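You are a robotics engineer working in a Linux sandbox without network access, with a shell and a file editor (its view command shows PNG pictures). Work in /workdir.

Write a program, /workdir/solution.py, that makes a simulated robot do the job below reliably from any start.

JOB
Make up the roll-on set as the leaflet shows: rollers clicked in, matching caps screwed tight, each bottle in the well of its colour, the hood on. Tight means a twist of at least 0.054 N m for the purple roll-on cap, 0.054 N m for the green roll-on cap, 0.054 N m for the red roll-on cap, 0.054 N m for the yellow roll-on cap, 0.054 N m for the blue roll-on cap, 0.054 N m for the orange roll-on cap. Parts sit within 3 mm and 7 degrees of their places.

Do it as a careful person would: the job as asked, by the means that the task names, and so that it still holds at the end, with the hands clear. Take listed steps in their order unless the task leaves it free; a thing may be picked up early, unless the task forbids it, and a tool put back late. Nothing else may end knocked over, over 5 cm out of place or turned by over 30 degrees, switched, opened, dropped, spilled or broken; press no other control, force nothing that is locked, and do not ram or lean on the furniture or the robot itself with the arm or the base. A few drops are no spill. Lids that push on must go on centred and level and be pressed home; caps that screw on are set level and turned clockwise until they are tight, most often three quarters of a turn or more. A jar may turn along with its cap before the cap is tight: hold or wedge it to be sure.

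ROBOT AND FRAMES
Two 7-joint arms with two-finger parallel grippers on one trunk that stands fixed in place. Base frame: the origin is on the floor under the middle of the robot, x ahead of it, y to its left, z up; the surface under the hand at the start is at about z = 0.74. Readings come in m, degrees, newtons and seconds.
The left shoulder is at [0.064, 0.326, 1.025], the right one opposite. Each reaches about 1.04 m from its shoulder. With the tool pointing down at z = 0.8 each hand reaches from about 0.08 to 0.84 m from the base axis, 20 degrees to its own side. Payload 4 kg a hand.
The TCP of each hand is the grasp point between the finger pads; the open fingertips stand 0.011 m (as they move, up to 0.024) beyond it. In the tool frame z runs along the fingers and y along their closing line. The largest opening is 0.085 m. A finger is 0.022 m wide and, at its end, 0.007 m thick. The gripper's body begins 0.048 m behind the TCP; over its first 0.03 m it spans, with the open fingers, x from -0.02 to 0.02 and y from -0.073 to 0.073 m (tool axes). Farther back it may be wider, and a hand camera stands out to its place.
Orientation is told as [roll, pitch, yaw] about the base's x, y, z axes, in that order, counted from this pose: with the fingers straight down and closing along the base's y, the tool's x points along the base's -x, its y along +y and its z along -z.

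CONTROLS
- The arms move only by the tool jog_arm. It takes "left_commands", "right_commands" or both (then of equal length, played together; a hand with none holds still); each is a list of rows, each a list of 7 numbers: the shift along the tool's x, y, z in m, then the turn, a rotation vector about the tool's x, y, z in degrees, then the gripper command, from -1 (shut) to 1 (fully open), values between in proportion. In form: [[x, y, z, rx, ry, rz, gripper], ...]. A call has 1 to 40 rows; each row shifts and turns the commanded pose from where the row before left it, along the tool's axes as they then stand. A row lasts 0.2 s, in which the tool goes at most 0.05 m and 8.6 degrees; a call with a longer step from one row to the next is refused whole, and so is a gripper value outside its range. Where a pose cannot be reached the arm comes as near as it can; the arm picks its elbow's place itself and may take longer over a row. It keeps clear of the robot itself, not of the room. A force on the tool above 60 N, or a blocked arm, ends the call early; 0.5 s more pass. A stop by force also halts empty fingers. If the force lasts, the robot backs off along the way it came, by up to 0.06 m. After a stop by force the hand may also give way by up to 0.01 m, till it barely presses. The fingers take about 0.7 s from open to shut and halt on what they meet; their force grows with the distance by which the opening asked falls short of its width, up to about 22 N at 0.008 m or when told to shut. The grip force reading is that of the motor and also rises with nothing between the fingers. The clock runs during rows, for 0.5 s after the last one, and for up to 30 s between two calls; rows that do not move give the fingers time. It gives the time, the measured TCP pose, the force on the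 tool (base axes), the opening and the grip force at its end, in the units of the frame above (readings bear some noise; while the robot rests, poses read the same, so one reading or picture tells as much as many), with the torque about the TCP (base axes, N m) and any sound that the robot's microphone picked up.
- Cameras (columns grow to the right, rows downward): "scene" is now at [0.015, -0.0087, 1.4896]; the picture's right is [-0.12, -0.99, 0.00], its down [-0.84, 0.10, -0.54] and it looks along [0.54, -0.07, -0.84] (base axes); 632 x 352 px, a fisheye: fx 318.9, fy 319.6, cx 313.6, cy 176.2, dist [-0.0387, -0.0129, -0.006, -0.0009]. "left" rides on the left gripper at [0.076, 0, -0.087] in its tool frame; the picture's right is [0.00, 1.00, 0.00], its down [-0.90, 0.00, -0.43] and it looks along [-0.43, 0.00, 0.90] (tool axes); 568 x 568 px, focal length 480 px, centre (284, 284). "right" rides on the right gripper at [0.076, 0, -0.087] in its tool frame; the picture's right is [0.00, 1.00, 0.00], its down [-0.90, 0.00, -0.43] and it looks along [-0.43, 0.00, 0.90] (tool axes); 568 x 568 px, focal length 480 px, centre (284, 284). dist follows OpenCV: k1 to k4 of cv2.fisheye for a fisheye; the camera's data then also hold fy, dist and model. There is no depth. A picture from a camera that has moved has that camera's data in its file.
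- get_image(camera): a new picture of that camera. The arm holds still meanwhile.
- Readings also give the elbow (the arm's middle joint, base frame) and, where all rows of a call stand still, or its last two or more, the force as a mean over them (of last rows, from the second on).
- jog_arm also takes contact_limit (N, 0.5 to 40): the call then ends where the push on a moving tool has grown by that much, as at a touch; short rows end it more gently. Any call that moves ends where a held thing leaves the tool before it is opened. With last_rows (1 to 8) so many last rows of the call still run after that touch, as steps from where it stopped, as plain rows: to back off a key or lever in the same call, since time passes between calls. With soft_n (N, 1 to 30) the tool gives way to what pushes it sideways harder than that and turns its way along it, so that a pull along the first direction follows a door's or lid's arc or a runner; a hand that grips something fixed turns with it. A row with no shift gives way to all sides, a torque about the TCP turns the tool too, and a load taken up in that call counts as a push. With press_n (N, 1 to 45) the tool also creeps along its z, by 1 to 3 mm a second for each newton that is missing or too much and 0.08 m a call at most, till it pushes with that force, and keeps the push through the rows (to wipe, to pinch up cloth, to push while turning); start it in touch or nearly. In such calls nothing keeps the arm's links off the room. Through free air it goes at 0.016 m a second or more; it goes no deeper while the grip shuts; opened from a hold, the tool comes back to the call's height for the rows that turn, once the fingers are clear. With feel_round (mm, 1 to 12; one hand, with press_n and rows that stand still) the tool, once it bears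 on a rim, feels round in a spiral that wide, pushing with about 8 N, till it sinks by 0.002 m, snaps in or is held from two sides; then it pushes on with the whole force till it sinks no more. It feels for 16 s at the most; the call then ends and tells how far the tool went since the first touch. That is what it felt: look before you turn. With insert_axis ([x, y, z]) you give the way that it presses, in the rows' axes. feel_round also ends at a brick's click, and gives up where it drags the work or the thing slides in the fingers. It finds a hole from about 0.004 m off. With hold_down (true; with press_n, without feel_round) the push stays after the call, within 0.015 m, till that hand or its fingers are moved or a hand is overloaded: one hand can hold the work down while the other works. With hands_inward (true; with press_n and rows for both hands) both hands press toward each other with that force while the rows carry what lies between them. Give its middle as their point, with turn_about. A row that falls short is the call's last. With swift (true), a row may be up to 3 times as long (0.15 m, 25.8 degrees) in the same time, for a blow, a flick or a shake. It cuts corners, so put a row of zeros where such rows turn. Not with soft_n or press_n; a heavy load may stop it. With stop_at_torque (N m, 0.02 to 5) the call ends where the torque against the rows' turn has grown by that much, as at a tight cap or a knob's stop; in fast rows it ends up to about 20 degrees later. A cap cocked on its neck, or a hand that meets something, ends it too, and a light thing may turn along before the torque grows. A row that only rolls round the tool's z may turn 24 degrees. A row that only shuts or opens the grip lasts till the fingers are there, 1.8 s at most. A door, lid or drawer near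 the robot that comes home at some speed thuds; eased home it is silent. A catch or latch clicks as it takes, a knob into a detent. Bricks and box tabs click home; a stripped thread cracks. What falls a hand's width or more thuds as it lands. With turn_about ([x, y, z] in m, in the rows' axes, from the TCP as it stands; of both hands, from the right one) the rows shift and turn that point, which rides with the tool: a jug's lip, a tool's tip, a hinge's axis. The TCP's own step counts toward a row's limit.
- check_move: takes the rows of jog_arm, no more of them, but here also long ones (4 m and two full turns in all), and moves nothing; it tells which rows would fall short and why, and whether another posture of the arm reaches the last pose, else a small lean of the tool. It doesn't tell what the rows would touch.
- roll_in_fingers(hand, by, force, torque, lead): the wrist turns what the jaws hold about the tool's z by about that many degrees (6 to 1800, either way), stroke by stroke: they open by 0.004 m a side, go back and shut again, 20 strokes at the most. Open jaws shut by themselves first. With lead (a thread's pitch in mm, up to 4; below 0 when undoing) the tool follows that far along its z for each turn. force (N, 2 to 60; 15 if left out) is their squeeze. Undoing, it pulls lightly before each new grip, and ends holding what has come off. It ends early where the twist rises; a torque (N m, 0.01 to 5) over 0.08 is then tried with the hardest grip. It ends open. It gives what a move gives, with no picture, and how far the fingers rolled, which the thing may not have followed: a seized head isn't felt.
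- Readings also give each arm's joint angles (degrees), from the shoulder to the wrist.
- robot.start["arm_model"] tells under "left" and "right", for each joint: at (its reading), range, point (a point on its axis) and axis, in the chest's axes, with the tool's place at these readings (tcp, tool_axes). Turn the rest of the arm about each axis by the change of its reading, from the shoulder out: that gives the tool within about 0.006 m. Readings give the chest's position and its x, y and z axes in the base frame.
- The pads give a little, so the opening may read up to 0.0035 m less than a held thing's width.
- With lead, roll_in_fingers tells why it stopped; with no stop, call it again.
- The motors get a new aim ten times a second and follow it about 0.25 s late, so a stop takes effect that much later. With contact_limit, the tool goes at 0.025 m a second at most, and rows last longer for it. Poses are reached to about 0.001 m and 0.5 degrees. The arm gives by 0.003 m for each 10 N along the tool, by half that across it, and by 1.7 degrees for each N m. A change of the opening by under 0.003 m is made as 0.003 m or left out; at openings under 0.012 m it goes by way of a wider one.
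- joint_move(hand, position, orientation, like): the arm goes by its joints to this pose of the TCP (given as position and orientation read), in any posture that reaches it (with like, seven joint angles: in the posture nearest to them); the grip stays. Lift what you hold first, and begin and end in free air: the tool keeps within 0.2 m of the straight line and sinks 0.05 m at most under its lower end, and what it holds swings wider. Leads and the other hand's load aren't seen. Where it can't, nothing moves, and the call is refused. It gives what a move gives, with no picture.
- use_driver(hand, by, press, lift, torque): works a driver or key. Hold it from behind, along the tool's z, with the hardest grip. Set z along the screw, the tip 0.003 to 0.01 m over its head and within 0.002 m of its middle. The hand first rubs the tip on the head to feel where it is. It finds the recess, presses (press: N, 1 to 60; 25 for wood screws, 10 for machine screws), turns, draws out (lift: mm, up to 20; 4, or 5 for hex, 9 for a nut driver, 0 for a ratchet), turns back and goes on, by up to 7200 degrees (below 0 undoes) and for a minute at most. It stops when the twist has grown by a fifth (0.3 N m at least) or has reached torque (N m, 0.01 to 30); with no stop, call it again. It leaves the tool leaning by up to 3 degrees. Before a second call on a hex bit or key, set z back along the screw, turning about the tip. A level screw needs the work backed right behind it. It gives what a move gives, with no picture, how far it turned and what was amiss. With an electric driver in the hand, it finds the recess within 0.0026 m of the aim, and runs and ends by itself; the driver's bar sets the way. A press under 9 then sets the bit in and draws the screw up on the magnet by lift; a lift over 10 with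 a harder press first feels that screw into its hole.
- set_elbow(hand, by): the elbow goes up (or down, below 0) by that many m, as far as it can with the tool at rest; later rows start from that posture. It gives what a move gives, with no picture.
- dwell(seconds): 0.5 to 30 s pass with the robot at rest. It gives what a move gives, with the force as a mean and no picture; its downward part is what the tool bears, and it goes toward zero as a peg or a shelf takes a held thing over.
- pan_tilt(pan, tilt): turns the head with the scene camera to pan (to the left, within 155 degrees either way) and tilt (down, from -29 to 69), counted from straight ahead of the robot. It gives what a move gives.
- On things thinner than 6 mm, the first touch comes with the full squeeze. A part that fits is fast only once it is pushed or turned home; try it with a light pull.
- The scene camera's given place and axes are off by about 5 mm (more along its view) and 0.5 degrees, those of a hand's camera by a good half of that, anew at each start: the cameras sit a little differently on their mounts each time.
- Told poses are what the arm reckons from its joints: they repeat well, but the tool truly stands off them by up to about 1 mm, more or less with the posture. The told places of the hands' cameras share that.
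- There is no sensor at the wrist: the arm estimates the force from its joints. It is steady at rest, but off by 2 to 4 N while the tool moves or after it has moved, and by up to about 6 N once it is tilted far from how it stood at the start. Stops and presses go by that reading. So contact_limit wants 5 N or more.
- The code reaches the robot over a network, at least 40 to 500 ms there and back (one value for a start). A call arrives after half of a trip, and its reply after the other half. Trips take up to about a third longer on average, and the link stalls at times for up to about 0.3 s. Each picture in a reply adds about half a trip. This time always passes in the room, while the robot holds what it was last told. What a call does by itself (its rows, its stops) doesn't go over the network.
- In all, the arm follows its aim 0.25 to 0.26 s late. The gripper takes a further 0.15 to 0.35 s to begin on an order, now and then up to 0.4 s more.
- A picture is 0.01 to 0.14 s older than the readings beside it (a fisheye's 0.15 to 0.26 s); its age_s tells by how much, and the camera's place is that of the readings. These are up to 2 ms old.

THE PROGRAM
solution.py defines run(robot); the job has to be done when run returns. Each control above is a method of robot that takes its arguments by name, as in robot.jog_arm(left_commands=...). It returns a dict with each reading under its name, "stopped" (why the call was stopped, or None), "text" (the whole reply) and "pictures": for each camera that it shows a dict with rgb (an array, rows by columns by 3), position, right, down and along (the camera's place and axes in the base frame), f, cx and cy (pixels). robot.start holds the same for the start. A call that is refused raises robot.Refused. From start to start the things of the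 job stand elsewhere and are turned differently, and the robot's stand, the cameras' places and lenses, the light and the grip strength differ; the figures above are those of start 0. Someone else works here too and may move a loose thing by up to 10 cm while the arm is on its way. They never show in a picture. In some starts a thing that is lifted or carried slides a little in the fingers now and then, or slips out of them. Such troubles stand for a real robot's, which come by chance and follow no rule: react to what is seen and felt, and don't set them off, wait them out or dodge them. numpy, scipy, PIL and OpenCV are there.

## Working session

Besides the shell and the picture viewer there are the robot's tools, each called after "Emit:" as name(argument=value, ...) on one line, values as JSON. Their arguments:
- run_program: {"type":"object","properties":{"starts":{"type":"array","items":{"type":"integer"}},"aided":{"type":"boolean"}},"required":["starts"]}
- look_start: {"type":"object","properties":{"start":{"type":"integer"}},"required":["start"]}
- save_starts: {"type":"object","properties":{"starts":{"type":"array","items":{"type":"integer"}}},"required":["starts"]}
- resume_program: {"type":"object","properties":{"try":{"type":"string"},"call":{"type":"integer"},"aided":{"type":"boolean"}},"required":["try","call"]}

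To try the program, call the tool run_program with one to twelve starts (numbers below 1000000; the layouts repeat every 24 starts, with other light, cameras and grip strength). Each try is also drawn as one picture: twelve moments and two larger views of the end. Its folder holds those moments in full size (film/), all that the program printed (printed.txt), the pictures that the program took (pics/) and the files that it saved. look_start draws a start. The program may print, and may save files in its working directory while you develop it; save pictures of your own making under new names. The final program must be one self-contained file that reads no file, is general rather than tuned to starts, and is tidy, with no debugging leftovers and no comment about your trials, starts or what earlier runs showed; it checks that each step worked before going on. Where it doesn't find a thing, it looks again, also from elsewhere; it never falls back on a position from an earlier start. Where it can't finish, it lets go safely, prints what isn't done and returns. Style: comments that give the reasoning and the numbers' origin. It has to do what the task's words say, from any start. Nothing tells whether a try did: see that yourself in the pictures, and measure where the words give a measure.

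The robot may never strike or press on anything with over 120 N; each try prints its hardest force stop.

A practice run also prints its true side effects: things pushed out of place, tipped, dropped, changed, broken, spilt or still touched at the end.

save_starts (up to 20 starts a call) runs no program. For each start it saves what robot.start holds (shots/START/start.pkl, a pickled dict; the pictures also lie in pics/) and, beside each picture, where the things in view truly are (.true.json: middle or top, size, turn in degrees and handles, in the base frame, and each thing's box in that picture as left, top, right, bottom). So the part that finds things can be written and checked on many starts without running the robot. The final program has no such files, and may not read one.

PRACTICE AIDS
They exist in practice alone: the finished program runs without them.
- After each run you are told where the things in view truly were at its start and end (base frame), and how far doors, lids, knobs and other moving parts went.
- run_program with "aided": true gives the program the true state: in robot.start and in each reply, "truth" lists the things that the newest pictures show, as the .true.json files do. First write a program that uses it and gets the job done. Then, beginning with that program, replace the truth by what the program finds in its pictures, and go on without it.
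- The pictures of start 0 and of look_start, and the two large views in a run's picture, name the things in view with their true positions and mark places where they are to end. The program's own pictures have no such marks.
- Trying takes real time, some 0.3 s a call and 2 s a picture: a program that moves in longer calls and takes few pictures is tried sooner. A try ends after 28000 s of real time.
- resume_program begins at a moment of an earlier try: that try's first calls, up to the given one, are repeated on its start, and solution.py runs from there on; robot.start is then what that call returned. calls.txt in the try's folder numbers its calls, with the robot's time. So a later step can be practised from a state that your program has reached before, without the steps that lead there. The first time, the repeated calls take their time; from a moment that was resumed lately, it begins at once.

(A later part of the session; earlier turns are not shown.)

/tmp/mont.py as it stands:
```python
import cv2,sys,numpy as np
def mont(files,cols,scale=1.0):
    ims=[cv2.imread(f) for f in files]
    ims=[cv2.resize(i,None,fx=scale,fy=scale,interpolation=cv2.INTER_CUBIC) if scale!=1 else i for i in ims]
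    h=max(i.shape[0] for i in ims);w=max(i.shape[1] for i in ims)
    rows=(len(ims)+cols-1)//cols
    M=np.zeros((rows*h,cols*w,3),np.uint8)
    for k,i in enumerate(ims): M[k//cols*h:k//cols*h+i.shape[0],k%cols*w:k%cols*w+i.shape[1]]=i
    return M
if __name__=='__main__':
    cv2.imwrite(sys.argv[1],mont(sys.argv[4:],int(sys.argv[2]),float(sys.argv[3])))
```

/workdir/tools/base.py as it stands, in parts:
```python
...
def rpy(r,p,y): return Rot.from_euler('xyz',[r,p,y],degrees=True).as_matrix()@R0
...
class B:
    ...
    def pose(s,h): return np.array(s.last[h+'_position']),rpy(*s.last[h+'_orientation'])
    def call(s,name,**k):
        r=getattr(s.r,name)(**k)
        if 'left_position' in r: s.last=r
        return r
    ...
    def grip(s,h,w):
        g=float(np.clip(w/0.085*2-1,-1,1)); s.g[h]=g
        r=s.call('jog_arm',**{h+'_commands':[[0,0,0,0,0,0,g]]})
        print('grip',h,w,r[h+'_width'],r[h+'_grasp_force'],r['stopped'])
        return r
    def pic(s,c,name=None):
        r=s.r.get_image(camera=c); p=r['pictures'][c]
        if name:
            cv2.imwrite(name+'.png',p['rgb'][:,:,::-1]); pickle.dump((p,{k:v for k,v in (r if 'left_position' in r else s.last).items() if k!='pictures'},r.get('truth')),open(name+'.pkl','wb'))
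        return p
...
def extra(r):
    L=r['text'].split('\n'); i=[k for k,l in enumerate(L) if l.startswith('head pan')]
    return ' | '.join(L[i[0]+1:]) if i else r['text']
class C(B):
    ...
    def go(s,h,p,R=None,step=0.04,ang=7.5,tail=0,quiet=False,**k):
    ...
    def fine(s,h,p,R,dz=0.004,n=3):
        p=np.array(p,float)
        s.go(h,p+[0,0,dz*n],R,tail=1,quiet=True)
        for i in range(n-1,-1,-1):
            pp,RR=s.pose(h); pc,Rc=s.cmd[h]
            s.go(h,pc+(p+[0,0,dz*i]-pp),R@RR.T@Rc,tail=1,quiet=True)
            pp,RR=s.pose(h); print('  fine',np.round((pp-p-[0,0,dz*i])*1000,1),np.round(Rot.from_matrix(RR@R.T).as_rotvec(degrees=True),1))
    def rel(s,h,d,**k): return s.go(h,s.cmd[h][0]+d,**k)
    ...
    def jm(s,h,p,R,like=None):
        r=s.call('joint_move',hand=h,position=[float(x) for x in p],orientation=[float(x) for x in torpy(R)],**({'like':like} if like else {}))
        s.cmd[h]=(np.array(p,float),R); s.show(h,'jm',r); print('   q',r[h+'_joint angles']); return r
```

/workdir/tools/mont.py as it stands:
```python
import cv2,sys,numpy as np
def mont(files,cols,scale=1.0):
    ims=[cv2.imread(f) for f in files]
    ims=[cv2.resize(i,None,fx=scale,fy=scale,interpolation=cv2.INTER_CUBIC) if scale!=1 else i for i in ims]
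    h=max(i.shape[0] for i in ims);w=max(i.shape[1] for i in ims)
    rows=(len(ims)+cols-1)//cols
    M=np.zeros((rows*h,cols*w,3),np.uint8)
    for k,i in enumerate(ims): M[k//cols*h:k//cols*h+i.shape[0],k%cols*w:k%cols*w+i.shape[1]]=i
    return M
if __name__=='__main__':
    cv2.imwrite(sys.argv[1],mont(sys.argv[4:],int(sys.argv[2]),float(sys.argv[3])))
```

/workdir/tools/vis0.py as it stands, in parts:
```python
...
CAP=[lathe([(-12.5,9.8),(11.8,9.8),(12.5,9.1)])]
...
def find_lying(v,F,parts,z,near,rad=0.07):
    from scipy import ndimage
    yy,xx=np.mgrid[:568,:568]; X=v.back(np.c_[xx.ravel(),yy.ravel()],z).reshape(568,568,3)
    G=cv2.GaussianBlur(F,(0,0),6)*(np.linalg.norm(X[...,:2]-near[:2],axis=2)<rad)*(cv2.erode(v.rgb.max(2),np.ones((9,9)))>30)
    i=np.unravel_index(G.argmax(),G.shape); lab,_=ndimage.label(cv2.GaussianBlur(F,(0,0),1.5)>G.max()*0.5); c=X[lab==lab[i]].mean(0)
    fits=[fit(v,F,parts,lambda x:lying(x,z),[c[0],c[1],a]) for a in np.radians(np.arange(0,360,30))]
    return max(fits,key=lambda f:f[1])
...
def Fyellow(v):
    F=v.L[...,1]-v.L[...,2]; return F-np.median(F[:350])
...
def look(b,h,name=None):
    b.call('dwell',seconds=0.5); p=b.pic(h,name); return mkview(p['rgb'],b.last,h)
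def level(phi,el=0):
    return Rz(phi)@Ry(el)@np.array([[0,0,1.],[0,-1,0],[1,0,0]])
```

View /tmp/m.png

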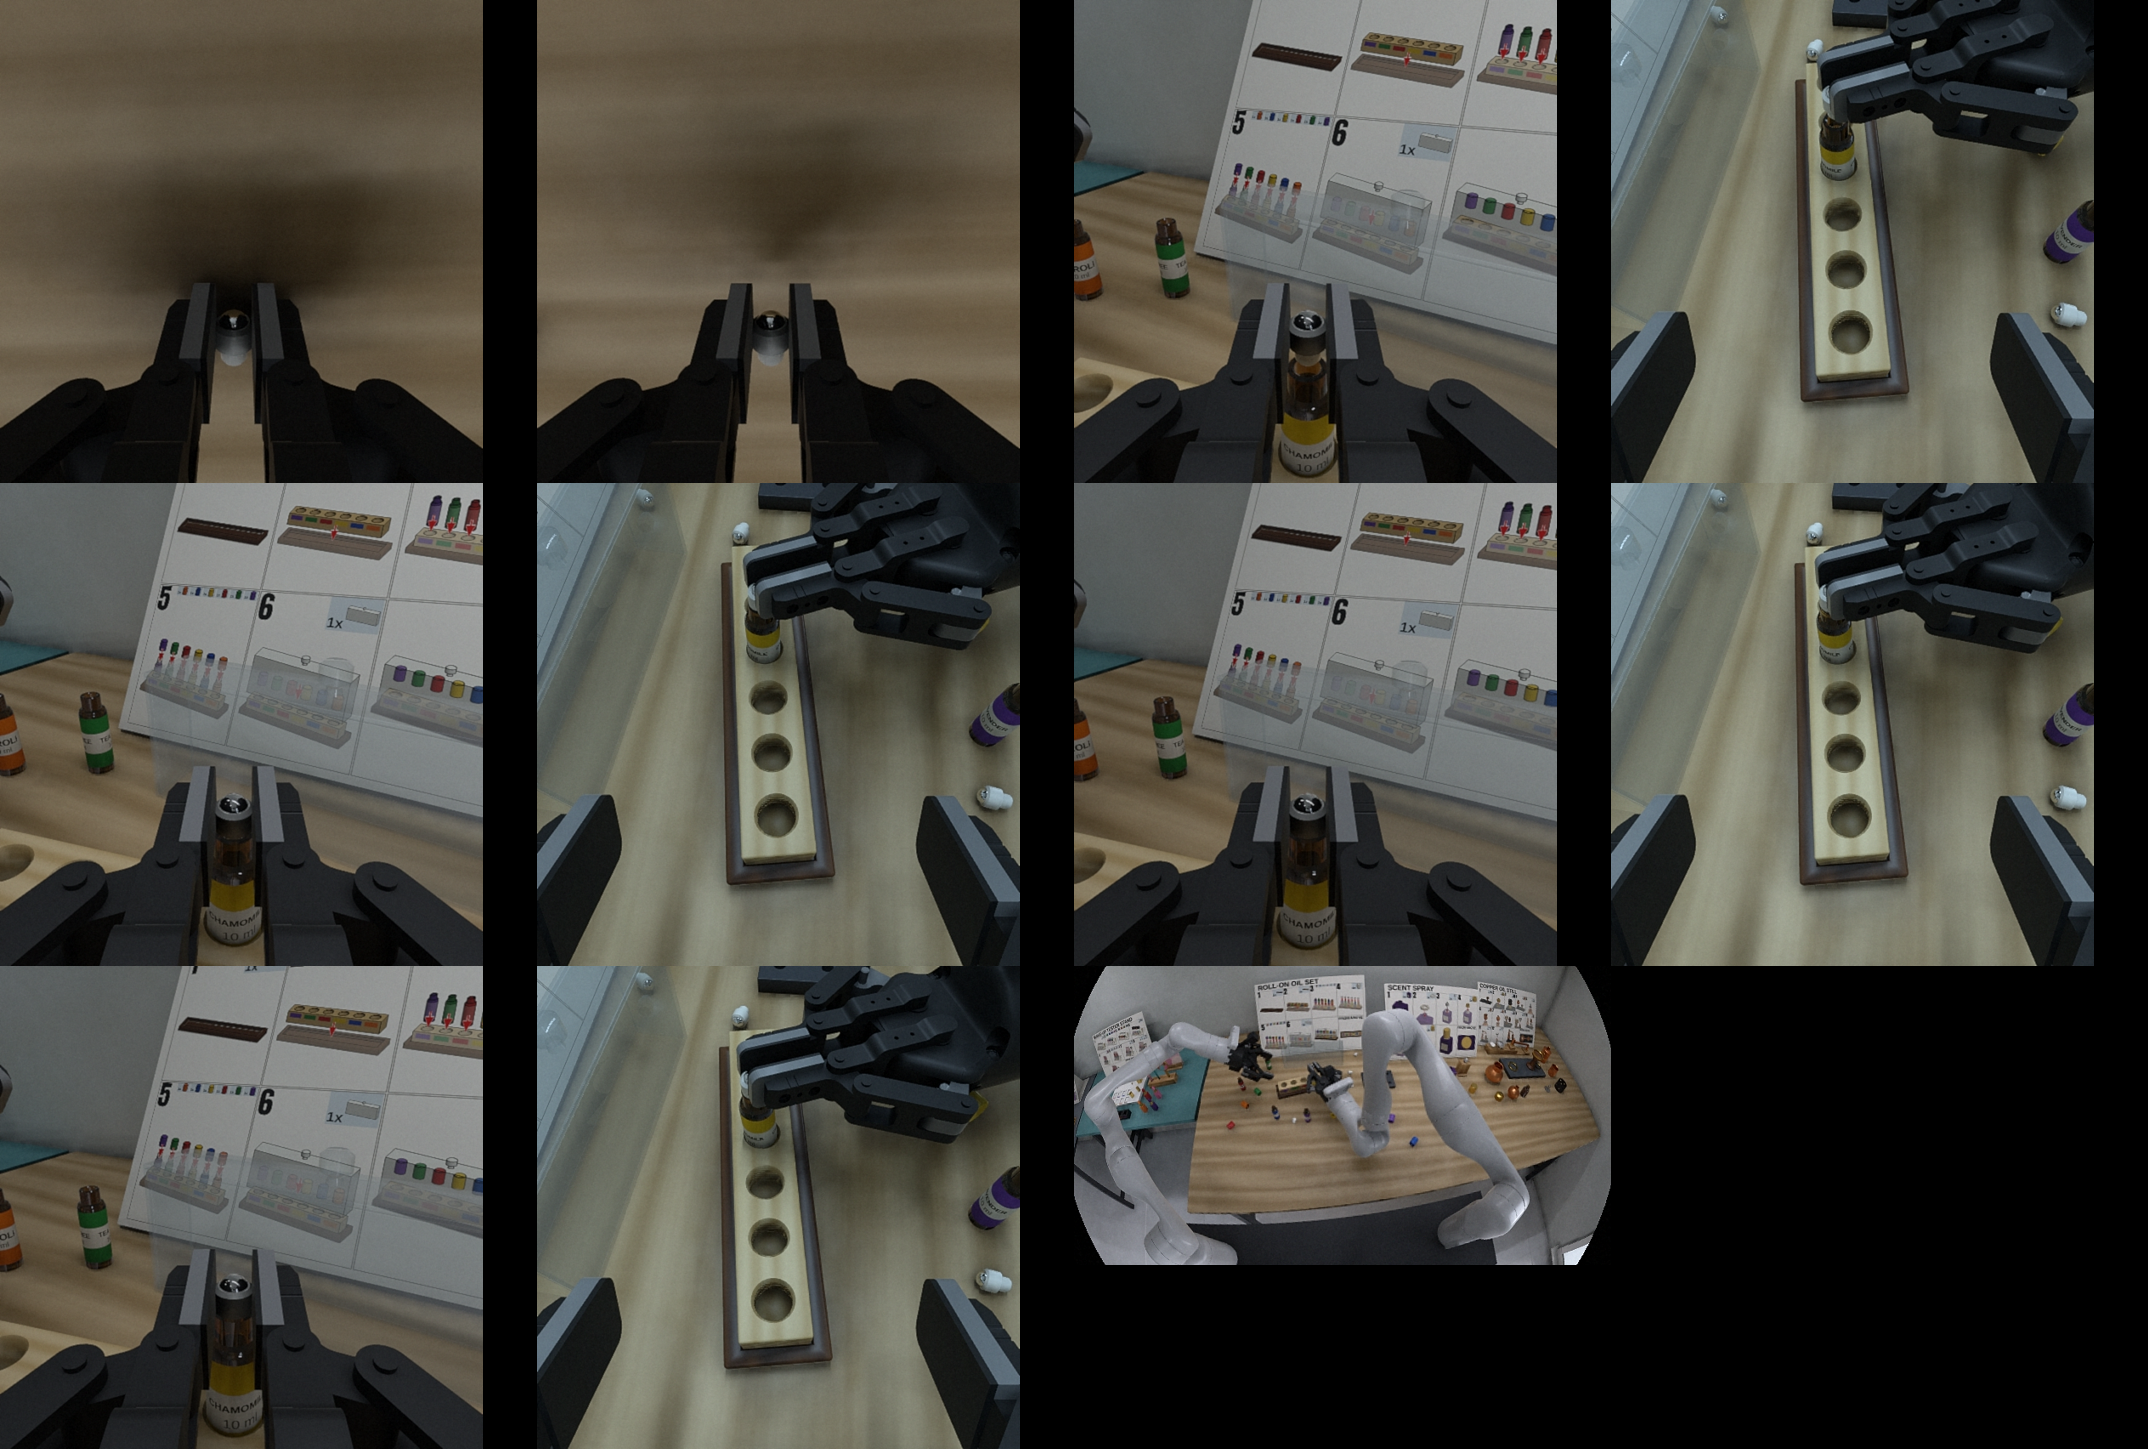

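```bash
cd /workdir; tail -4 runs/006_start0/calls.txt; cat > tools/p5.py <<'E'
def run(robot):
    b=C(robot); h='right'; print(robot.start['text'][-100:], list(robot.start.keys()))
    b.rel(h,[0,0,0.018],step=0.002); b.grip(h,0.026); b.rel(h,[0,0,0.06]); look(b,h,'s0')
    b.rel(h,[0,0,0.06])
    b.jm(h,[0.497,-0.06,0.93],rpy(0,0,-53.6),like=[20,40,-20,80,20,60,90]); b.grip(h,0.085)
    b.go(h,[0.497,-0.043,0.85])
    v=look(b,h,'s1'); x,sc,_=find_lying(v,Fyellow(v),CAP,0.75,np.array([0.497,-0.043]),0.02); print(x,sc)
    a=np.array([np.cos(x[2]),np.sin(x[2]),0]); a*=np.sign(a[1]); R=rpy(0,0,np.degrees(np.arctan2(a[1],a[0]))-180)
    b.grip(h,0.032)
    b.fine(h,np.array([x[0],x[1],0.7665])+a*0.0015,R); b.grip(h,0); look(b,h,'s2')
    t,Rt=b.pose(h); off=Rt.T@(np.array([x[0],x[1],0.7498])-a*0.0125-t); off[1]=0; print('off',off)
    b.rel(h,[0,0,0.18])
    w=np.array([0.6405,0.0172,0.831]); R=level(25)
    b.jm(h,w-R@off+[0,0,0.08],R)
    b.fine(h,w-R@off+[0,0,0.003],R); look(b,h,'s3'); b.pic('left','s3l')
    b.rel(h,[0,0,-0.03],step=0.002,contact_limit=6); look(b,h,'s4'); b.pic('left','s4l')
    b.grip(h,0.032); b.rel(h,[0,0,0.05]); look(b,h,'s5'); b.pic('left','s5l')
    b.rel(h,[0,0,0.06])
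    b.go('left',[0.62,0.22,0.88],level(-85,40))
    b.jm(h,[0.6405,0.0172,0.93],rpy(0,0,-80),like=[20,40,-20,80,20,60,90])
    b.fine(h,[0.6405,0.0172,0.846],rpy(0,0,-80)); look(b,h,'s6');b.grip(h,0); b.pic('left','s6l')
    b.call('dwell',seconds=0.5)
E
cat tools/base.py tools/vis0.py tools/p5.py > solution.py
```

```text
89 160.1 s jog_arm
90 161.5 s dwell
91 161.8 s get_image
92 162.3 s get_image
```

Emit:
resume_program(try="006_start0", call=90, aided=true)

```text
start 0: the program ran to its end; ended at 250 s after 49 calls; force stops 0; side effects: ro cap yellow is still touched; picture: runs/007_start0/film.png
truly, at the start (base frame, m): dark wooden plinth middle [0.635, 0.033, 0.747], turned -80.0 degrees; bamboo well block middle [0.381, -0.014, 0.755], turned 92.0 degrees; purple lavender roll-on bottle middle [0.491, 0.045, 0.771], turned -160.0 degrees; green tea tree roll-on bottle middle [0.746, 0.183, 0.771], turned 131.0 degrees; red rosehip roll-on bottle middle [0.657, 0.281, 0.771], turned -136.0 degrees; yellow chamomile roll-on bottle middle [0.559, -0.008, 0.771], turned -81.0 degrees; blue juniper roll-on bottle middle [0.515, 0.149, 0.771], turned 110.0 degrees; orange neroli roll-on bottle middle [0.714, 0.243, 0.771], turned 38.0 degrees; clear display hood middle [0.748, 0.01, 0.794], turned -94.0 degrees; white roller insert middle [0.764, -0.155, 0.747], turned 47.0 degrees; white roller insert middle [0.674, -0.119, 0.746], turned -174.0 degrees; white roller insert middle [0.609, -0.114, 0.746], turned 29.0 degrees; white roller insert middle [0.39, -0.17, 0.746], turned 80.0 degrees; white roller insert middle [0.784, -0.239, 0.746], turned 87.0 degrees; white roller insert middle [0.493, 0.091, 0.747], turned -102.0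 degrees; purple roll-on cap middle [0.457, -0.225, 0.75], turned 156.0 degrees
truly, at the end (base frame, m): dark wooden plinth middle [0.637, 0.034, 0.747], turned -81.0 degrees; bamboo well block middle [0.637, 0.034, 0.762], turned -81.0 degrees; purple lavender roll-on bottle middle [0.491, 0.045, 0.771], turned -160.0 degrees; green tea tree roll-on bottle middle [0.746, 0.183, 0.771], turned 131.0 degrees; red rosehip roll-on bottle middle [0.657, 0.281, 0.771], turned -136.0 degrees; yellow chamomile roll-on bottle middle [0.641, 0.018, 0.788], turned -140.0 degrees; blue juniper roll-on bottle middle [0.515, 0.149, 0.771], turned 110.0 degrees; orange neroli roll-on bottle middle [0.714, 0.243, 0.771], turned 38.0 degrees; clear display hood middle [0.748, 0.01, 0.794], turned -94.0 degrees; white roller insert middle [0.674, -0.119, 0.746], turned -174.0 degrees; white roller insert middle [0.609, -0.114, 0.746], turned 29.0 degrees; white roller insert middle [0.493, 0.091, 0.747], turned -102.0 degrees; purple roll-on cap middle [0.457, -0.225, 0.75], turned 156.0 degrees; green roll-on cap middle [0.627, 0.221, 0.75], turned -141.0 degrees; red roll-on cap middle [0.497, 0.312, 0.75], turned -44.0 degrees; yellow roll-on cap middle [0.641, 0.018, 0.827], turned -156.0 degrees
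-0.2] [ 0.  0. -0.] right [0.6224, 0.0085, 0.9433] [-161.7, 90.0, 43.2] F [3.0, -1.7, 2.8] M [-0.2, 0.25, 0.13] w 0.0257 0.0 t 170.9 
jm right [0.4969, -0.0599, 0.9303] [0.4, 0.0, -53.5] F [1.4, -0.9, 1.0] M [0.28, 0.21, 0.14] w 0.0257 0.1 t 179.8 
   q [19.2, 34.9, -20.7, 82.4, 12.9, 64.6, 84.5]
grip right 0.085 0.085 0.1 None
go err [-0.2  0.4  0.2] [0.  0.  0.1] right [0.4968, -0.0426, 0.8502] [0.0, 0.0, -53.5] F [-1.5, -0.8, 1.2] M [0.14, -0.19, 0.27] w 0.085 0.1 t 183.2 
[ 0.49679191 -0.04340486  2.20853069] 0.8937217593193054
grip right 0.032 0.032 0.1 None
  fine [0.1 0.1 0.3] [ 0.1 -0.  -0. ]
  fine [ 0.3  0.2 -0.1] [-0.4 -0.  -0. ]
  fine [ 0.3 -0.1  0.1] [ 0.1 -0.  -0. ]
grip right 0 0.0199 21.9 None
off [-0.01379061  0.          0.01687476]
go err [ 0.1 -0.1  0.6] [-0.   0.  -0.2] right [0.4959, -0.0425, 0.9475] [0.1, 0.1, -53.5] F [0.6, -1.3, 0.2] M [0.38, -0.1, 0.2] w 0.0199 22.6 t 198.3 
solution.py:158: UserWarning: Gimbal lock detected. Setting third angle to zero since it is not possible to uniquely determine all angles.
  b.jm(h,w-R@off+[0,0,0.08],R)
jm right [0.6252, 0.0106, 0.9246] [-171.8, 89.8, 33.0] F [2.3, -0.9, 1.1] M [-0.05, -0.12, -0.07] w 0.0199 22.1 t 208.0 
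   q [59.9, 64.6, 31.9, 122.9, -17.9, -84.3, -28.2]
  fine [-0.2  0.   0.6] [ 0.   0.  -0.1]
  fine [0.1 0.1 0. ] [0.  0.  0.3]
  fine [-0.1  0.4  0.2] [ 0.   0.  -0.2]
go err [ 0.1  0.1 10.5] [ 0.1 -0.2 -0.1] right [0.6254, 0.0105, 0.8282] [-166.0, 89.8, 38.8] F [4.0, -1.8, 4.5] M [-0.19, 0.34, 0.29] w 0.0199 21.5 t 219.1 stopped in row 14 (right hand): the force on the tool changed by as much as was asked; the commanded pose now lies on the row's line, as far along as the tool got
grip right 0.032 0.032 0.0 None
go err [ 0.1  0.  -0.6] [-0.1  0.2 -0. ] right [0.6255, 0.0105, 0.8776] [-151.4, 90.0, 53.4] F [2.7, -3.2, 1.4] M [-0.18, -0.08, 0.39] w 0.032 0.0 t 224.3 
go err [ 0.  -0.4  0.3] [-0.1  0.2  0. ] right [0.6254, 0.0101, 0.9385] [-119.3, 90.0, 85.5] F [3.5, -3.3, 1.3] M [-0.19, -0.06, 0.46] w 0.032 0.1 t 228.0 
go err [ 0.5  0.6 -0.1] [-0.1  0.1  0.1] left [0.6205, 0.2206, 0.8799] [0.1, 50.1, 95.2] F [-2.3, 0.4, -0.5] M [0.11, 0.09, 0.05] w 0.085 0.0 t 229.3 
jm right [0.6402, 0.0173, 0.9297] [0.1, -0.3, -80.2] F [-0.1, -0.8, 0.5] M [0.0, -0.02, 0.07] w 0.032 0.1 t 239.7 
   q [35.4, 59.5, 18.9, 31.2, -15.9, 90.7, 74.1]
  fine [1.2 0.6 0.1] [0.2 0.1 0.3]
  fine [-0.4 -0.2  0. ] [ 0.2  0.1 -0.2]
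  fine [ 0.  -0.2  0.4] [-0.3 -0.2  0.2]
grip right 0 0.0195 22.1 None
```

```bash
cd /workdir/runs/007_start0;  python3 ../../tools/mont.py /tmp/m.png 4 0.8 s0.png s2.png s3.png s4.png s4l.png s5.png s5l.png s6.png; tail -2 calls.txt; head -c 1200 printed.txt | tail -c 900
```

```text
138 248.6 s get_image
139 250.1 s dwell
n', 'right_orientation', 'right_wrist_force', 'right_mean force', 'right_moment', 'right_width', 'right_grasp_force', 'right_joint angles', 'right_elbow', 'chest position', 'chest axes', 'head pan, tilt', 'truth', 'pictures', 'arm_model']
go err [ -1.5  -0.5 -16.7] [-0.9  1.9  0.1] right [0.6231, 0.0093, 0.8294] [177.3, 88.9, 22.3] F [2.5, -4.5, 8.3] M [-0.21, -0.35, 0.47] w 0.0125 22.2 t 164.3 
grip right 0.026 0.0257 0.1 None
go err [-0.2 -0.7 -5.9] [-0.4  1.  -0.1] right [0.6229, 0.0086, 0.8835] [-156.8, 90.0, 48.1] F [3.2, -3.3, 0.6] M [-0.02, -0.25, 0.45] w 0.0257 0.1 t 167.7 
go err [-0.5 -0.1 -0.2] [ 0.  0. -0.] right [0.6224, 0.0085, 0.9433] [-161.7, 90.0, 43.2] F [3.0, -1.7, 2.8] M [-0.2, 0.25, 0.13] w 0.0257 0.0 t 170.9 
jm right [0.4969, -0.0599, 0.9303] [0.4, 0.0, -53.5] F [1.4, -0.9, 1.0] M [0.28, 0.21, 0.14] w 0.0257 0.1 t 179.8 
   q [19.2, 34.9, -20.7, 82.4, 12.9, 64.6, 8
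```

View /tmp/m.png

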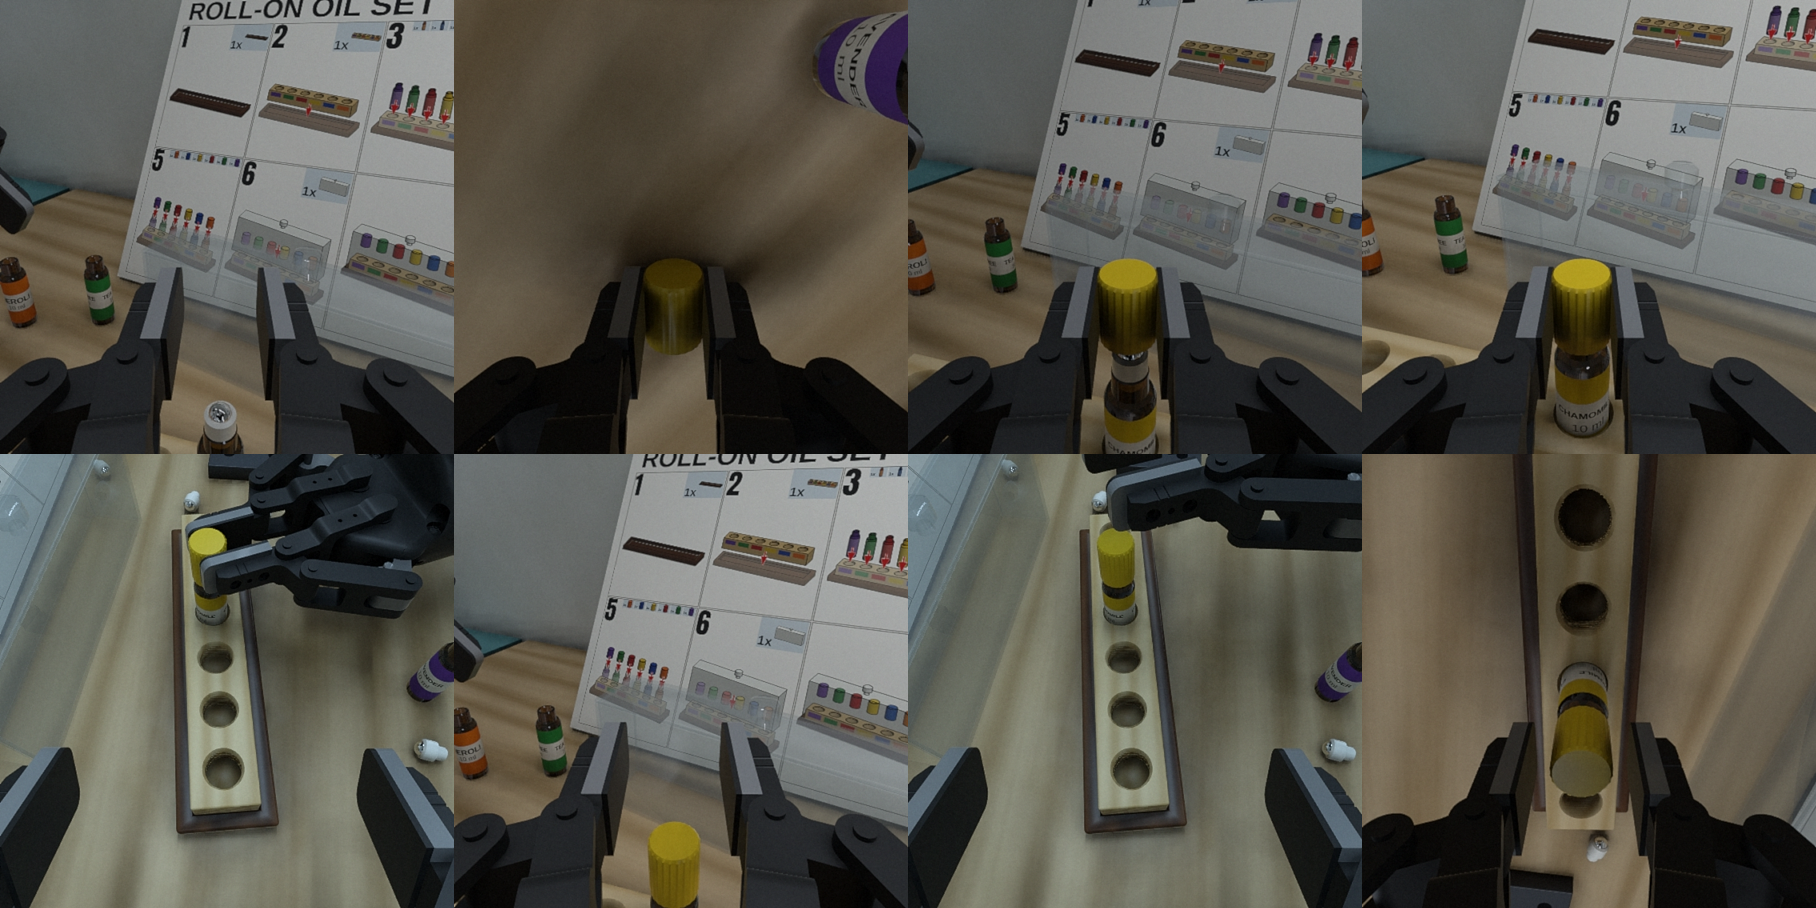

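```bash
cd /workdir; cat >> tools/vis0.py <<'E'
def tr(r,*names):
    T=r.get('truth') or []
    if isinstance(T,dict): T=T['things']
    return [(t['name'][:22],t['centre'],t['yaw'],t['tilt'],{k:v for k,v in t.items() if k not in('name','centre','yaw','tilt','size','box','foot_top_z')}) for t in T if any(n in t['name'] for n in names)]
E
cat > tools/p6.py <<'E'
def run(robot):
    b=C(robot); h='right'
    def st(tag,r):
        print(tag,r[h+'_position'],r[h+'_orientation'],'F',r[h+'_wrist_force'],'M',r[h+'_moment'],r[h+'_width'],extra(r)); print('     ',[(t[1],t[2],t[4]) for t in tr(robot.get_image(camera='right'),'yellow')])
    st('press',b.call('jog_arm',right_commands=[[0,0,0,0,0,0,-1]]*8,press_n=5))
    for k in range(4):
        for i in range(6):
            r=b.call('jog_arm',right_commands=[[0,0,0,0,0,5,-1]]*6,press_n=5 if k<1 else 20,stop_at_torque=0.1); st('turn %d'%(k*180+i*30+30),r)
        b.grip(h,0.03)
        st('back',b.call('jog_arm',right_commands=[[0,0,0,0,0,-20,b.g[h]]]*9))
        b.cmd[h]=b.pose(h); b.go(h,[0.6405,0.0172,0.845],rpy(0,0,-80))
        b.grip(h,0)
E
cat tools/base.py tools/vis0.py tools/p6.py > solution.py
```

```text
(no output)
```

Emit:
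resume_program(try="007_start0", call=139, aided=true)

```text
start 0: the program ran to its end; ended at 351 s after 70 calls; force stops 0; side effects: ro cap yellow is still touched; picture: runs/008_start0/film.png
truly, at the start (base frame, m): dark wooden plinth middle [0.635, 0.033, 0.747], turned -80.0 degrees; bamboo well block middle [0.381, -0.014, 0.755], turned 92.0 degrees; purple lavender roll-on bottle middle [0.491, 0.045, 0.771], turned -160.0 degrees; green tea tree roll-on bottle middle [0.746, 0.183, 0.771], turned 131.0 degrees; red rosehip roll-on bottle middle [0.657, 0.281, 0.771], turned -136.0 degrees; yellow chamomile roll-on bottle middle [0.559, -0.008, 0.771], turned -81.0 degrees; blue juniper roll-on bottle middle [0.515, 0.149, 0.771], turned 110.0 degrees; orange neroli roll-on bottle middle [0.714, 0.243, 0.771], turned 38.0 degrees; clear display hood middle [0.748, 0.01, 0.794], turned -94.0 degrees; white roller insert middle [0.764, -0.155, 0.747], turned 47.0 degrees; white roller insert middle [0.674, -0.119, 0.746], turned -174.0 degrees; white roller insert middle [0.609, -0.114, 0.746], turned 29.0 degrees; white roller insert middle [0.39, -0.17, 0.746], turned 80.0 degrees; white roller insert middle [0.784, -0.239, 0.746], turned 87.0 degrees; white roller insert middle [0.493, 0.091, 0.747], turned -102.0 degrees; purple roll-on cap middle [0.457, -0.225, 0.75], turned 156.0 degrees
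truly, at the end (base frame, m): dark wooden plinth middle [0.64, 0.037, 0.747], turned -82.0 degrees; bamboo well block middle [0.64, 0.037, 0.762], turned -82.0 degrees; purple lavender roll-on bottle middle [0.491, 0.045, 0.771], turned -160.0 degrees; green tea tree roll-on bottle middle [0.746, 0.183, 0.771], turned 131.0 degrees; red rosehip roll-on bottle middle [0.657, 0.281, 0.771], turned -136.0 degrees; yellow chamomile roll-on bottle middle [0.641, 0.02, 0.788], turned -152.0 degrees; blue juniper roll-on bottle middle [0.515, 0.149, 0.771], turned 110.0 degrees; orange neroli roll-on bottle middle [0.714, 0.243, 0.771], turned 38.0 degrees; clear display hood middle [0.748, 0.01, 0.794], turned -94.0 degrees; white roller insert middle [0.764, -0.155, 0.747], turned 47.0 degrees; white roller insert middle [0.674, -0.119, 0.746], turned -174.0 degrees; white roller insert middle [0.641, 0.02, 0.822], turned -61.0 degrees; white roller insert middle [0.493, 0.091, 0.747], turned -102.0 degrees; purple roll-on cap middle [0.457, -0.225, 0.75], turned 156.0 degrees; green roll-on cap middle [0.627, 0.221, 0.75], turned -141.0 degrees; red roll-on cap middle [0.497, 0.312, 0.75], turned -44.0 degrees
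 0.02, 0.788], -148.0, {})]
turn 510 [0.6453, 0.0198, 0.8428] [-0.7, 0.6, 148.4] F [-2.5, -4.7, 19.4] M [0.11, 0.34, -0.06] 0.0195 
      [([0.646, 0.02, 0.788], -149.0, {}), ([0.647, 0.019, 0.824], 161.0, {})]
turn 540 [0.6454, 0.0196, 0.8433] [-0.6, 0.6, 139.7] F [0.0, -1.6, 2.3] M [0.15, 0.25, 0.09] 0.0195 stopped in row 4 (right hand): the torque grew by the amount asked; the commanded pose is now the measured one
      [([0.646, 0.02, 0.788], -147.0, {}), ([0.647, 0.019, 0.824], 152.0, {})]
grip right 0.03 0.03 0.1 None
back [0.6467, 0.0188, 0.8428] [0.9, -0.5, -40.1] F [0.0, -1.6, 1.6] M [0.21, 0.04, 0.15] 0.03 
      [([0.645, 0.02, 0.788], -147.0, {})]
go err [-0.5  1.   0.2] [ 0.  -0.1  0. ] right [0.64, 0.0182, 0.8452] [0.1, 0.0, -80.0] F [0.2, -1.3, 1.4] M [0.28, 0.02, 0.06] w 0.03 0.0 t 323.7 
grip right 0 0.0195 21.9 None
turn 570 [0.6411, 0.0196, 0.8437] [0.3, 0.4, -109.9] F [-2.5, -2.4, 19.6] M [0.26, 0.0, 0.1] 0.0195 
      [([0.641, 0.02, 0.788], -151.0, {})]
turn 600 [0.6412, 0.0191, 0.8441] [0.2, 0.6, -130.7] F [1.2, -2.5, 1.6] M [0.28, 0.33, 0.1] 0.0195 stopped in row 6 (right hand): the torque grew by the amount asked; the commanded pose is now the measured one
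      [([0.642, 0.019, 0.788], -150.0, {}), ([0.642, 0.02, 0.824], 98.0, {})]
turn 630 [0.6418, 0.0197, 0.8441] [0.1, 0.8, -137.3] F [0.0, -3.3, 1.4] M [0.51, -0.05, 0.11] 0.0195 stopped in row 3 (right hand): the torque grew by the amount asked; the commanded pose is now the measured one
      [([0.642, 0.019, 0.788], -149.0, {})]
turn 660 [0.6439, 0.0204, 0.8432] [-0.3, 1.4, -167.3] F [-1.9, -3.3, 19.7] M [-0.17, 0.06, -0.01] 0.0195 
      [([0.643, 0.02, 0.788], -152.0, {})]
turn 690 [0.6436, 0.0204, 0.8437] [-0.2, 1.5, -170.1] F [-0.3, -2.8, 1.8] M [0.23, -0.11, 0.1] 0.0195 stopped in row 3 (right hand): the torque grew by the amount asked; the commanded pose is now the measured one
      [([0.643, 0.02, 0.788], -149.0, {})]
turn 720 [0.6462, 0.0201, 0.8429] [-0.7, 1.5, 159.6] F [-4.4, -5.8, 19.1] M [0.11, 0.03, 0.15] 0.0199 
      [([0.645, 0.02, 0.788], -151.0, {}), ([0.647, 0.02, 0.823], 27.0, {})]
grip right 0.03 0.03 0.1 None
back [0.6441, 0.0209, 0.828] [0.8, -1.1, -20.4] F [0.4, -1.0, 1.2] M [0.25, 0.02, 0.11] 0.03 
      [([0.643, 0.02, 0.788], -151.0, {}), ([0.643, 0.02, 0.823], 27.0, {})]
go err [ 0.1 -0.4  0. ] [ 0.1 -0.3 -0.2] right [0.6406, 0.0168, 0.845] [0.3, 0.0, -80.2] F [1.0, -1.5, 1.9] M [0.21, 0.25, 0.08] w 0.03 0.0 t 349.0 
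grip right 0 0.0195 21.9 None
```

```bash
cd /workdir; cut -c1-260 runs/008_start0/printed.txt
```

```text
press [0.6406, 0.0166, 0.8456] [0.0, -0.1, -80.1] F [-0.4, -0.7, 5.6] M [-0.07, 0.34, 0.08] 0.0195 
      [([0.641, 0.018, 0.788], -140.0, {}), ([0.641, 0.018, 0.827], -154.0, {})]
turn 30 [0.6407, 0.0164, 0.8457] [-0.1, 0.0, -85.8] F [0.5, -1.2, -0.4] M [0.26, -0.08, 0.2] 0.0195 stopped in row 3 (right hand): the torque grew by the amount asked; the commanded pose is now the measured one
      [([0.641, 0.018, 0.788], -138.0, {}), ([0.641, 0.018, 0.827], -160.0, {})]
turn 60 [0.6409, 0.0167, 0.8453] [-0.3, -0.1, -115.8] F [0.2, -2.4, 6.0] M [0.1, 0.13, 0.1] 0.0195 
      [([0.641, 0.018, 0.788], -141.0, {}), ([0.641, 0.018, 0.827], 170.0, {})]
turn 90 [0.6408, 0.0172, 0.8451] [-0.2, -0.1, -145.9] F [-0.5, -2.3, 5.3] M [-0.04, 0.14, 0.14] 0.0195 
      [([0.642, 0.018, 0.788], -141.0, {})]
turn 120 [0.6405, 0.0175, 0.845] [-0.1, -0.1, -176.1] F [-0.6, -2.2, 5.5] M [0.6, 0.04, 0.06] 0.0195 
      [([0.642, 0.018, 0.788], -142.0, {})]
turn 150 [0.6406, 0.0173, 0.8449] [-0.2, -0.1, 156.0] F [0.5, 0.3, 1.4] M [-0.01, 0.03, 0.17] 0.0195 stopped in row 6 (right hand): the torque grew by the amount asked; the commanded pose is now the measured one
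      [([0.642, 0.017, 0.788], -143.0, {}), ([0.642, 0.017, 0.826], 82.0, {})]
turn 180 [0.6411, 0.0184, 0.8447] [-0.2, 0.0, 126.2] F [-0.8, -1.6, 6.4] M [0.12, -0.03, 0.05] 0.0195 
      [([0.642, 0.018, 0.788], -146.0, {})]
grip right 0.03 0.03 0.0 None
back [0.6411, 0.0171, 0.8401] [0.2, 0.3, -53.6] F [-1.8, -1.4, 0.7] M [0.2, -0.27, 0.13] 0.0296 
      [([0.642, 0.018, 0.788], -146.0, {})]
go err [0.4 0.1 0.8] [-0.1 -0.  -0.4] right [0.6409, 0.0173, 0.8458] [0.0, -0.1, -80.4] F [1.0, -0.5, -0.3] M [0.1, 0.1, 0.21] w 0.0296 0.0 t 275.4 
grip right 0 0.0195 21.6 None
turn 210 [0.6419, 0.019, 0.8449] [0.4, 0.4, -110.4] F [-0.4, -1.1, 18.4] M [-0.14, 0.05, 0.27] 0.0195 
      [([0.642, 0.018, 0.788], -147.0, {})]
turn 240 [0.6424, 0.0193, 0.8446] [0.5, 0.5, -140.1] F [-1.3, -3.7, 20.4] M [0.31, -0.04, 0.09] 0.0195 
      [([0.642, 0.018, 0.788], -148.0, {})]
turn 270 [0.6423, 0.0192, 0.8451] [0.1, 0.5, -148.2] F [-0.2, -1.5, 0.7] M [0.18, 0.02, 0.12] 0.0195 stopped in row 3 (right hand): the torque grew by the amount asked; the commanded pose is now the measured one
      [([0.642, 0.019, 0.788], -146.0, {})]
turn 300 [0.6454, 0.0186, 0.845] [-0.2, 0.8, -161.9] F [-2.6, -1.5, 2.4] M [0.2, -0.29, 0.27] 0.0195 stopped in row 4 (right hand): the torque grew by the amount asked; the commanded pose is now the measured one
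      [([0.643, 0.018, 0.788], -145.0, {})]
turn 330 [0.6468, 0.0189, 0.8443] [-0.6, 1.4, 168.2] F [-3.3, -5.6, 19.8] M [-0.18, -0.03, 0.0] 0.0195 
      [([0.644, 0.019, 0.788], -147.0, {}), ([0.647, 0.019, 0.825], -57.0, {})]
turn 360 [0.6471, 0.018, 0.8444] [-0.7, 1.0, 155.4] F [-0.5, -2.1, 2.6] M [0.21, 0.27, 0.16] 0.0199 stopped in row 4 (right hand): the torque grew by the amount asked; the commanded pose is now the measured one
      [([0.645, 0.019, 0.788], -147.0, {}), ([0.647, 0.018, 0.826], -70.0, {})]
grip right 0.03 0.03 0.0 None
back [0.648, 0.0184, 0.8443] [0.7, -1.0, -24.5] F [1.2, -1.2, 0.1] M [0.29, 0.12, 0.01] 0.03 
      [([0.643, 0.019, 0.788], -147.0, {}), ([0.643, 0.019, 0.825], -70.0, {})]
go err [ 0.2  0.2 -0.6] [ 0.4 -0.3 -0.4] right [0.6407, 0.0174, 0.8444] [0.4, 0.3, -80.4] F [0.5, -1.3, -0.3] M [0.28, -0.01, 0.12] w 0.03 0.1 t 299.6 
grip right 0 0.0195 22.0 None
turn 390 [0.6425, 0.0186, 0.8436] [0.4, 0.7, -110.3] F [0.4, -2.8, 19.9] M [0.36, 0.47, 0.13] 0.0195 
      [([0.643, 0.02, 0.788], -148.0, {})]
turn 420 [0.6429, 0.0188, 0.8434] [0.2, 0.9, -140.0] F [-0.4, -1.9, 20.3] M [0.24, 0.23, 0.14] 0.0195 
      [([0.644, 0.02, 0.788], -149.0, {})]
turn 450 [0.6434, 0.0193, 0.8429] [-0.2, 0.8, -170.3] F [-0.9, -3.2, 20.8] M [0.27, 0.13, 0.01] 0.0195 
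      [([0.645, 0.02, 0.788], -150.0, {})]
turn 480 [0.6433, 0.0193, 0.8434] [-0.5, 0.7, 178.5] F [-0.6, -1.4, 2.0] M [0.31, -0.07, 0.1] 0.0195 stopped in row 4 (right hand): the torque grew by the amount asked; the commanded pose is now the measured one
      [([0.644, 0.02, 0.788], -148.0, {})]
turn 510 [0.6453, 0.0198, 0.8428] [-0.7, 0.6, 148.4] F [-2.5, -4.7, 19.4] M [0.11, 0.34, -0.06] 0.0195 
      [([0.646, 0.02, 0.788], -149.0, {}), ([0.647, 0.019, 0.824], 161.0, {})]
turn 540 [0.6454, 0.0196, 0.8433] [-0.6, 0.6, 139.7] F [0.0, -1.6, 2.3] M [0.15, 0.25, 0.09] 0.0195 stopped in row 4 (right hand): the torque grew by the amount asked; the commanded pose is now the measured one
      [([0.646, 0.02, 0.788], -147.0, {}), ([0.647, 0.019, 0.824], 152.0, {})]
grip right 0.03 0.03 0.1 None
back [0.6467, 0.0188, 0.8428] [0.9, -0.5, -40.1] F [0.0, -1.6, 1.6] M [0.21, 0.04, 0.15] 0.03 
      [([0.645, 0.02, 0.788], -147.0, {})]
go err [-0.5  1.   0.2] [ 0.  -0.1  0. ] right [0.64, 0.0182, 0.8452] [0.1, 0.0, -80.0] F [0.2, -1.3, 1.4] M [0.28, 0.02, 0.06] w 0.03 0.0 t 323.7 
grip right 0 0.0195 21.9 None
turn 570 [0.6411, 0.0196, 0.8437] [0.3, 0.4, -109.9] F [-2.5, -2.4, 19.6] M [0.26, 0.0, 0.1] 0.0195 
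      [([0.641, 0.02, 0.788], -151.0, {})]
turn 600 [0.6412, 0.0191, 0.8441] [0.2, 0.6, -130.7] F [1.2, -2.5, 1.6] M [0.28, 0.33, 0.1] 0.0195 stopped in row 6 (right hand): the torque grew by the amount asked; the commanded pose is now the measured one
      [([0.642, 0.019, 0.788], -150.0, {}), ([0.642, 0.02, 0.824], 98.0, {})]
turn 630 [0.6418, 0.0197, 0.8441] [0.1, 0.8, -137.3] F [0.0, -3.3, 1.4] M [0.51, -0.05, 0.11] 0.0195 stopped in row 3 (right hand): the torque grew by the amount asked; the commanded pose is now the measured one
      [([0.642, 0.019, 0.788], -149.0, {})]
turn 660 [0.6439, 0.0204, 0.8432] [-0.3, 1.4, -167.3] F [-1.9, -3.3, 19.7] M [-0.17, 0.06, -0.01] 0.0195 
      [([0.643, 0.02, 0.788], -152.0, {})]
turn 690 [0.6436, 0.0204, 0.8437] [-0.2, 1.5, -170.1] F [-0.3, -2.8, 1.8] M [0.23, -0.11, 0.1] 0.0195 stopped in row 3 (right hand): the torque grew by the amount asked; the commanded pose is now the measured one
      [([0.643, 0.02, 0.788], -149.0, {})]
turn 720 [0.6462, 0.0201, 0.8429] [-0.7, 1.5, 159.6] F [-4.4, -5.8, 19.1] M [0.11, 0.03, 0.15] 0.0199 
      [([0.645, 0.02, 0.788], -151.0, {}), ([0.647, 0.02, 0.823], 27.0, {})]
grip right 0.03 0.03 0.1 None
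back [0.6441, 0.0209, 0.828] [0.8, -1.1, -20.4] F [0.4, -1.0, 1.2] M [0.25, 0.02, 0.11] 0.03 
      [([0.643, 0.02, 0.788], -151.0, {}), ([0.643, 0.02, 0.823], 27.0, {})]
go err [ 0.1 -0.4  0. ] [ 0.1 -0.3 -0.2] right [0.6406, 0.0168, 0.845] [0.3, 0.0, -80.2] F [1.0, -1.5, 1.9] M [0.21, 0.25, 0.08] w 0.03 0.0 t 349.0 
grip right 0 0.0195 21.9 None
```

```bash
cd /workdir; tail -2 runs/008_start0/calls.txt; cat >> tools/vis0.py <<'E'
def relang(b):
    T=b.r.get_image(camera='left'); y=tr(T,'yellow')
    if len(y)<2: y=tr(b.r.get_image(camera='right'),'yellow')
    if len(y)<2: y=tr(b.r.get_image(camera='scene'),'yellow')
    return [(t[1],t[2],t[4]) for t in y],((y[1][2]-y[0][2])%360 if len(y)>1 else None)
E
cat > tools/p6.py <<'E'
def run(robot):
    b=C(robot); h='right'
    def st(tag,r):
        print(tag,r[h+'_position'],r[h+'_orientation'],'F',r[h+'_wrist_force'],'M',r[h+'_moment'],extra(r),relang(b))
    b.grip(h,0.03); b.go(h,[0.6415,0.02,0.843]); b.grip(h,0)
    for pn in (5,5,5,5,10,10,15,20,25,30):
        r=b.call('jog_arm',right_commands=[[0,0,0,0,0,0,-1]]*5+[[0,0,0,0,0,5,-1]]*4,press_n=pn); st('turn %d'%pn,r)
E
cat tools/base.py tools/vis0.py tools/p6.py > solution.py
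```

```text
208 349.0 s jog_arm
209 350.4 s jog_arm
```

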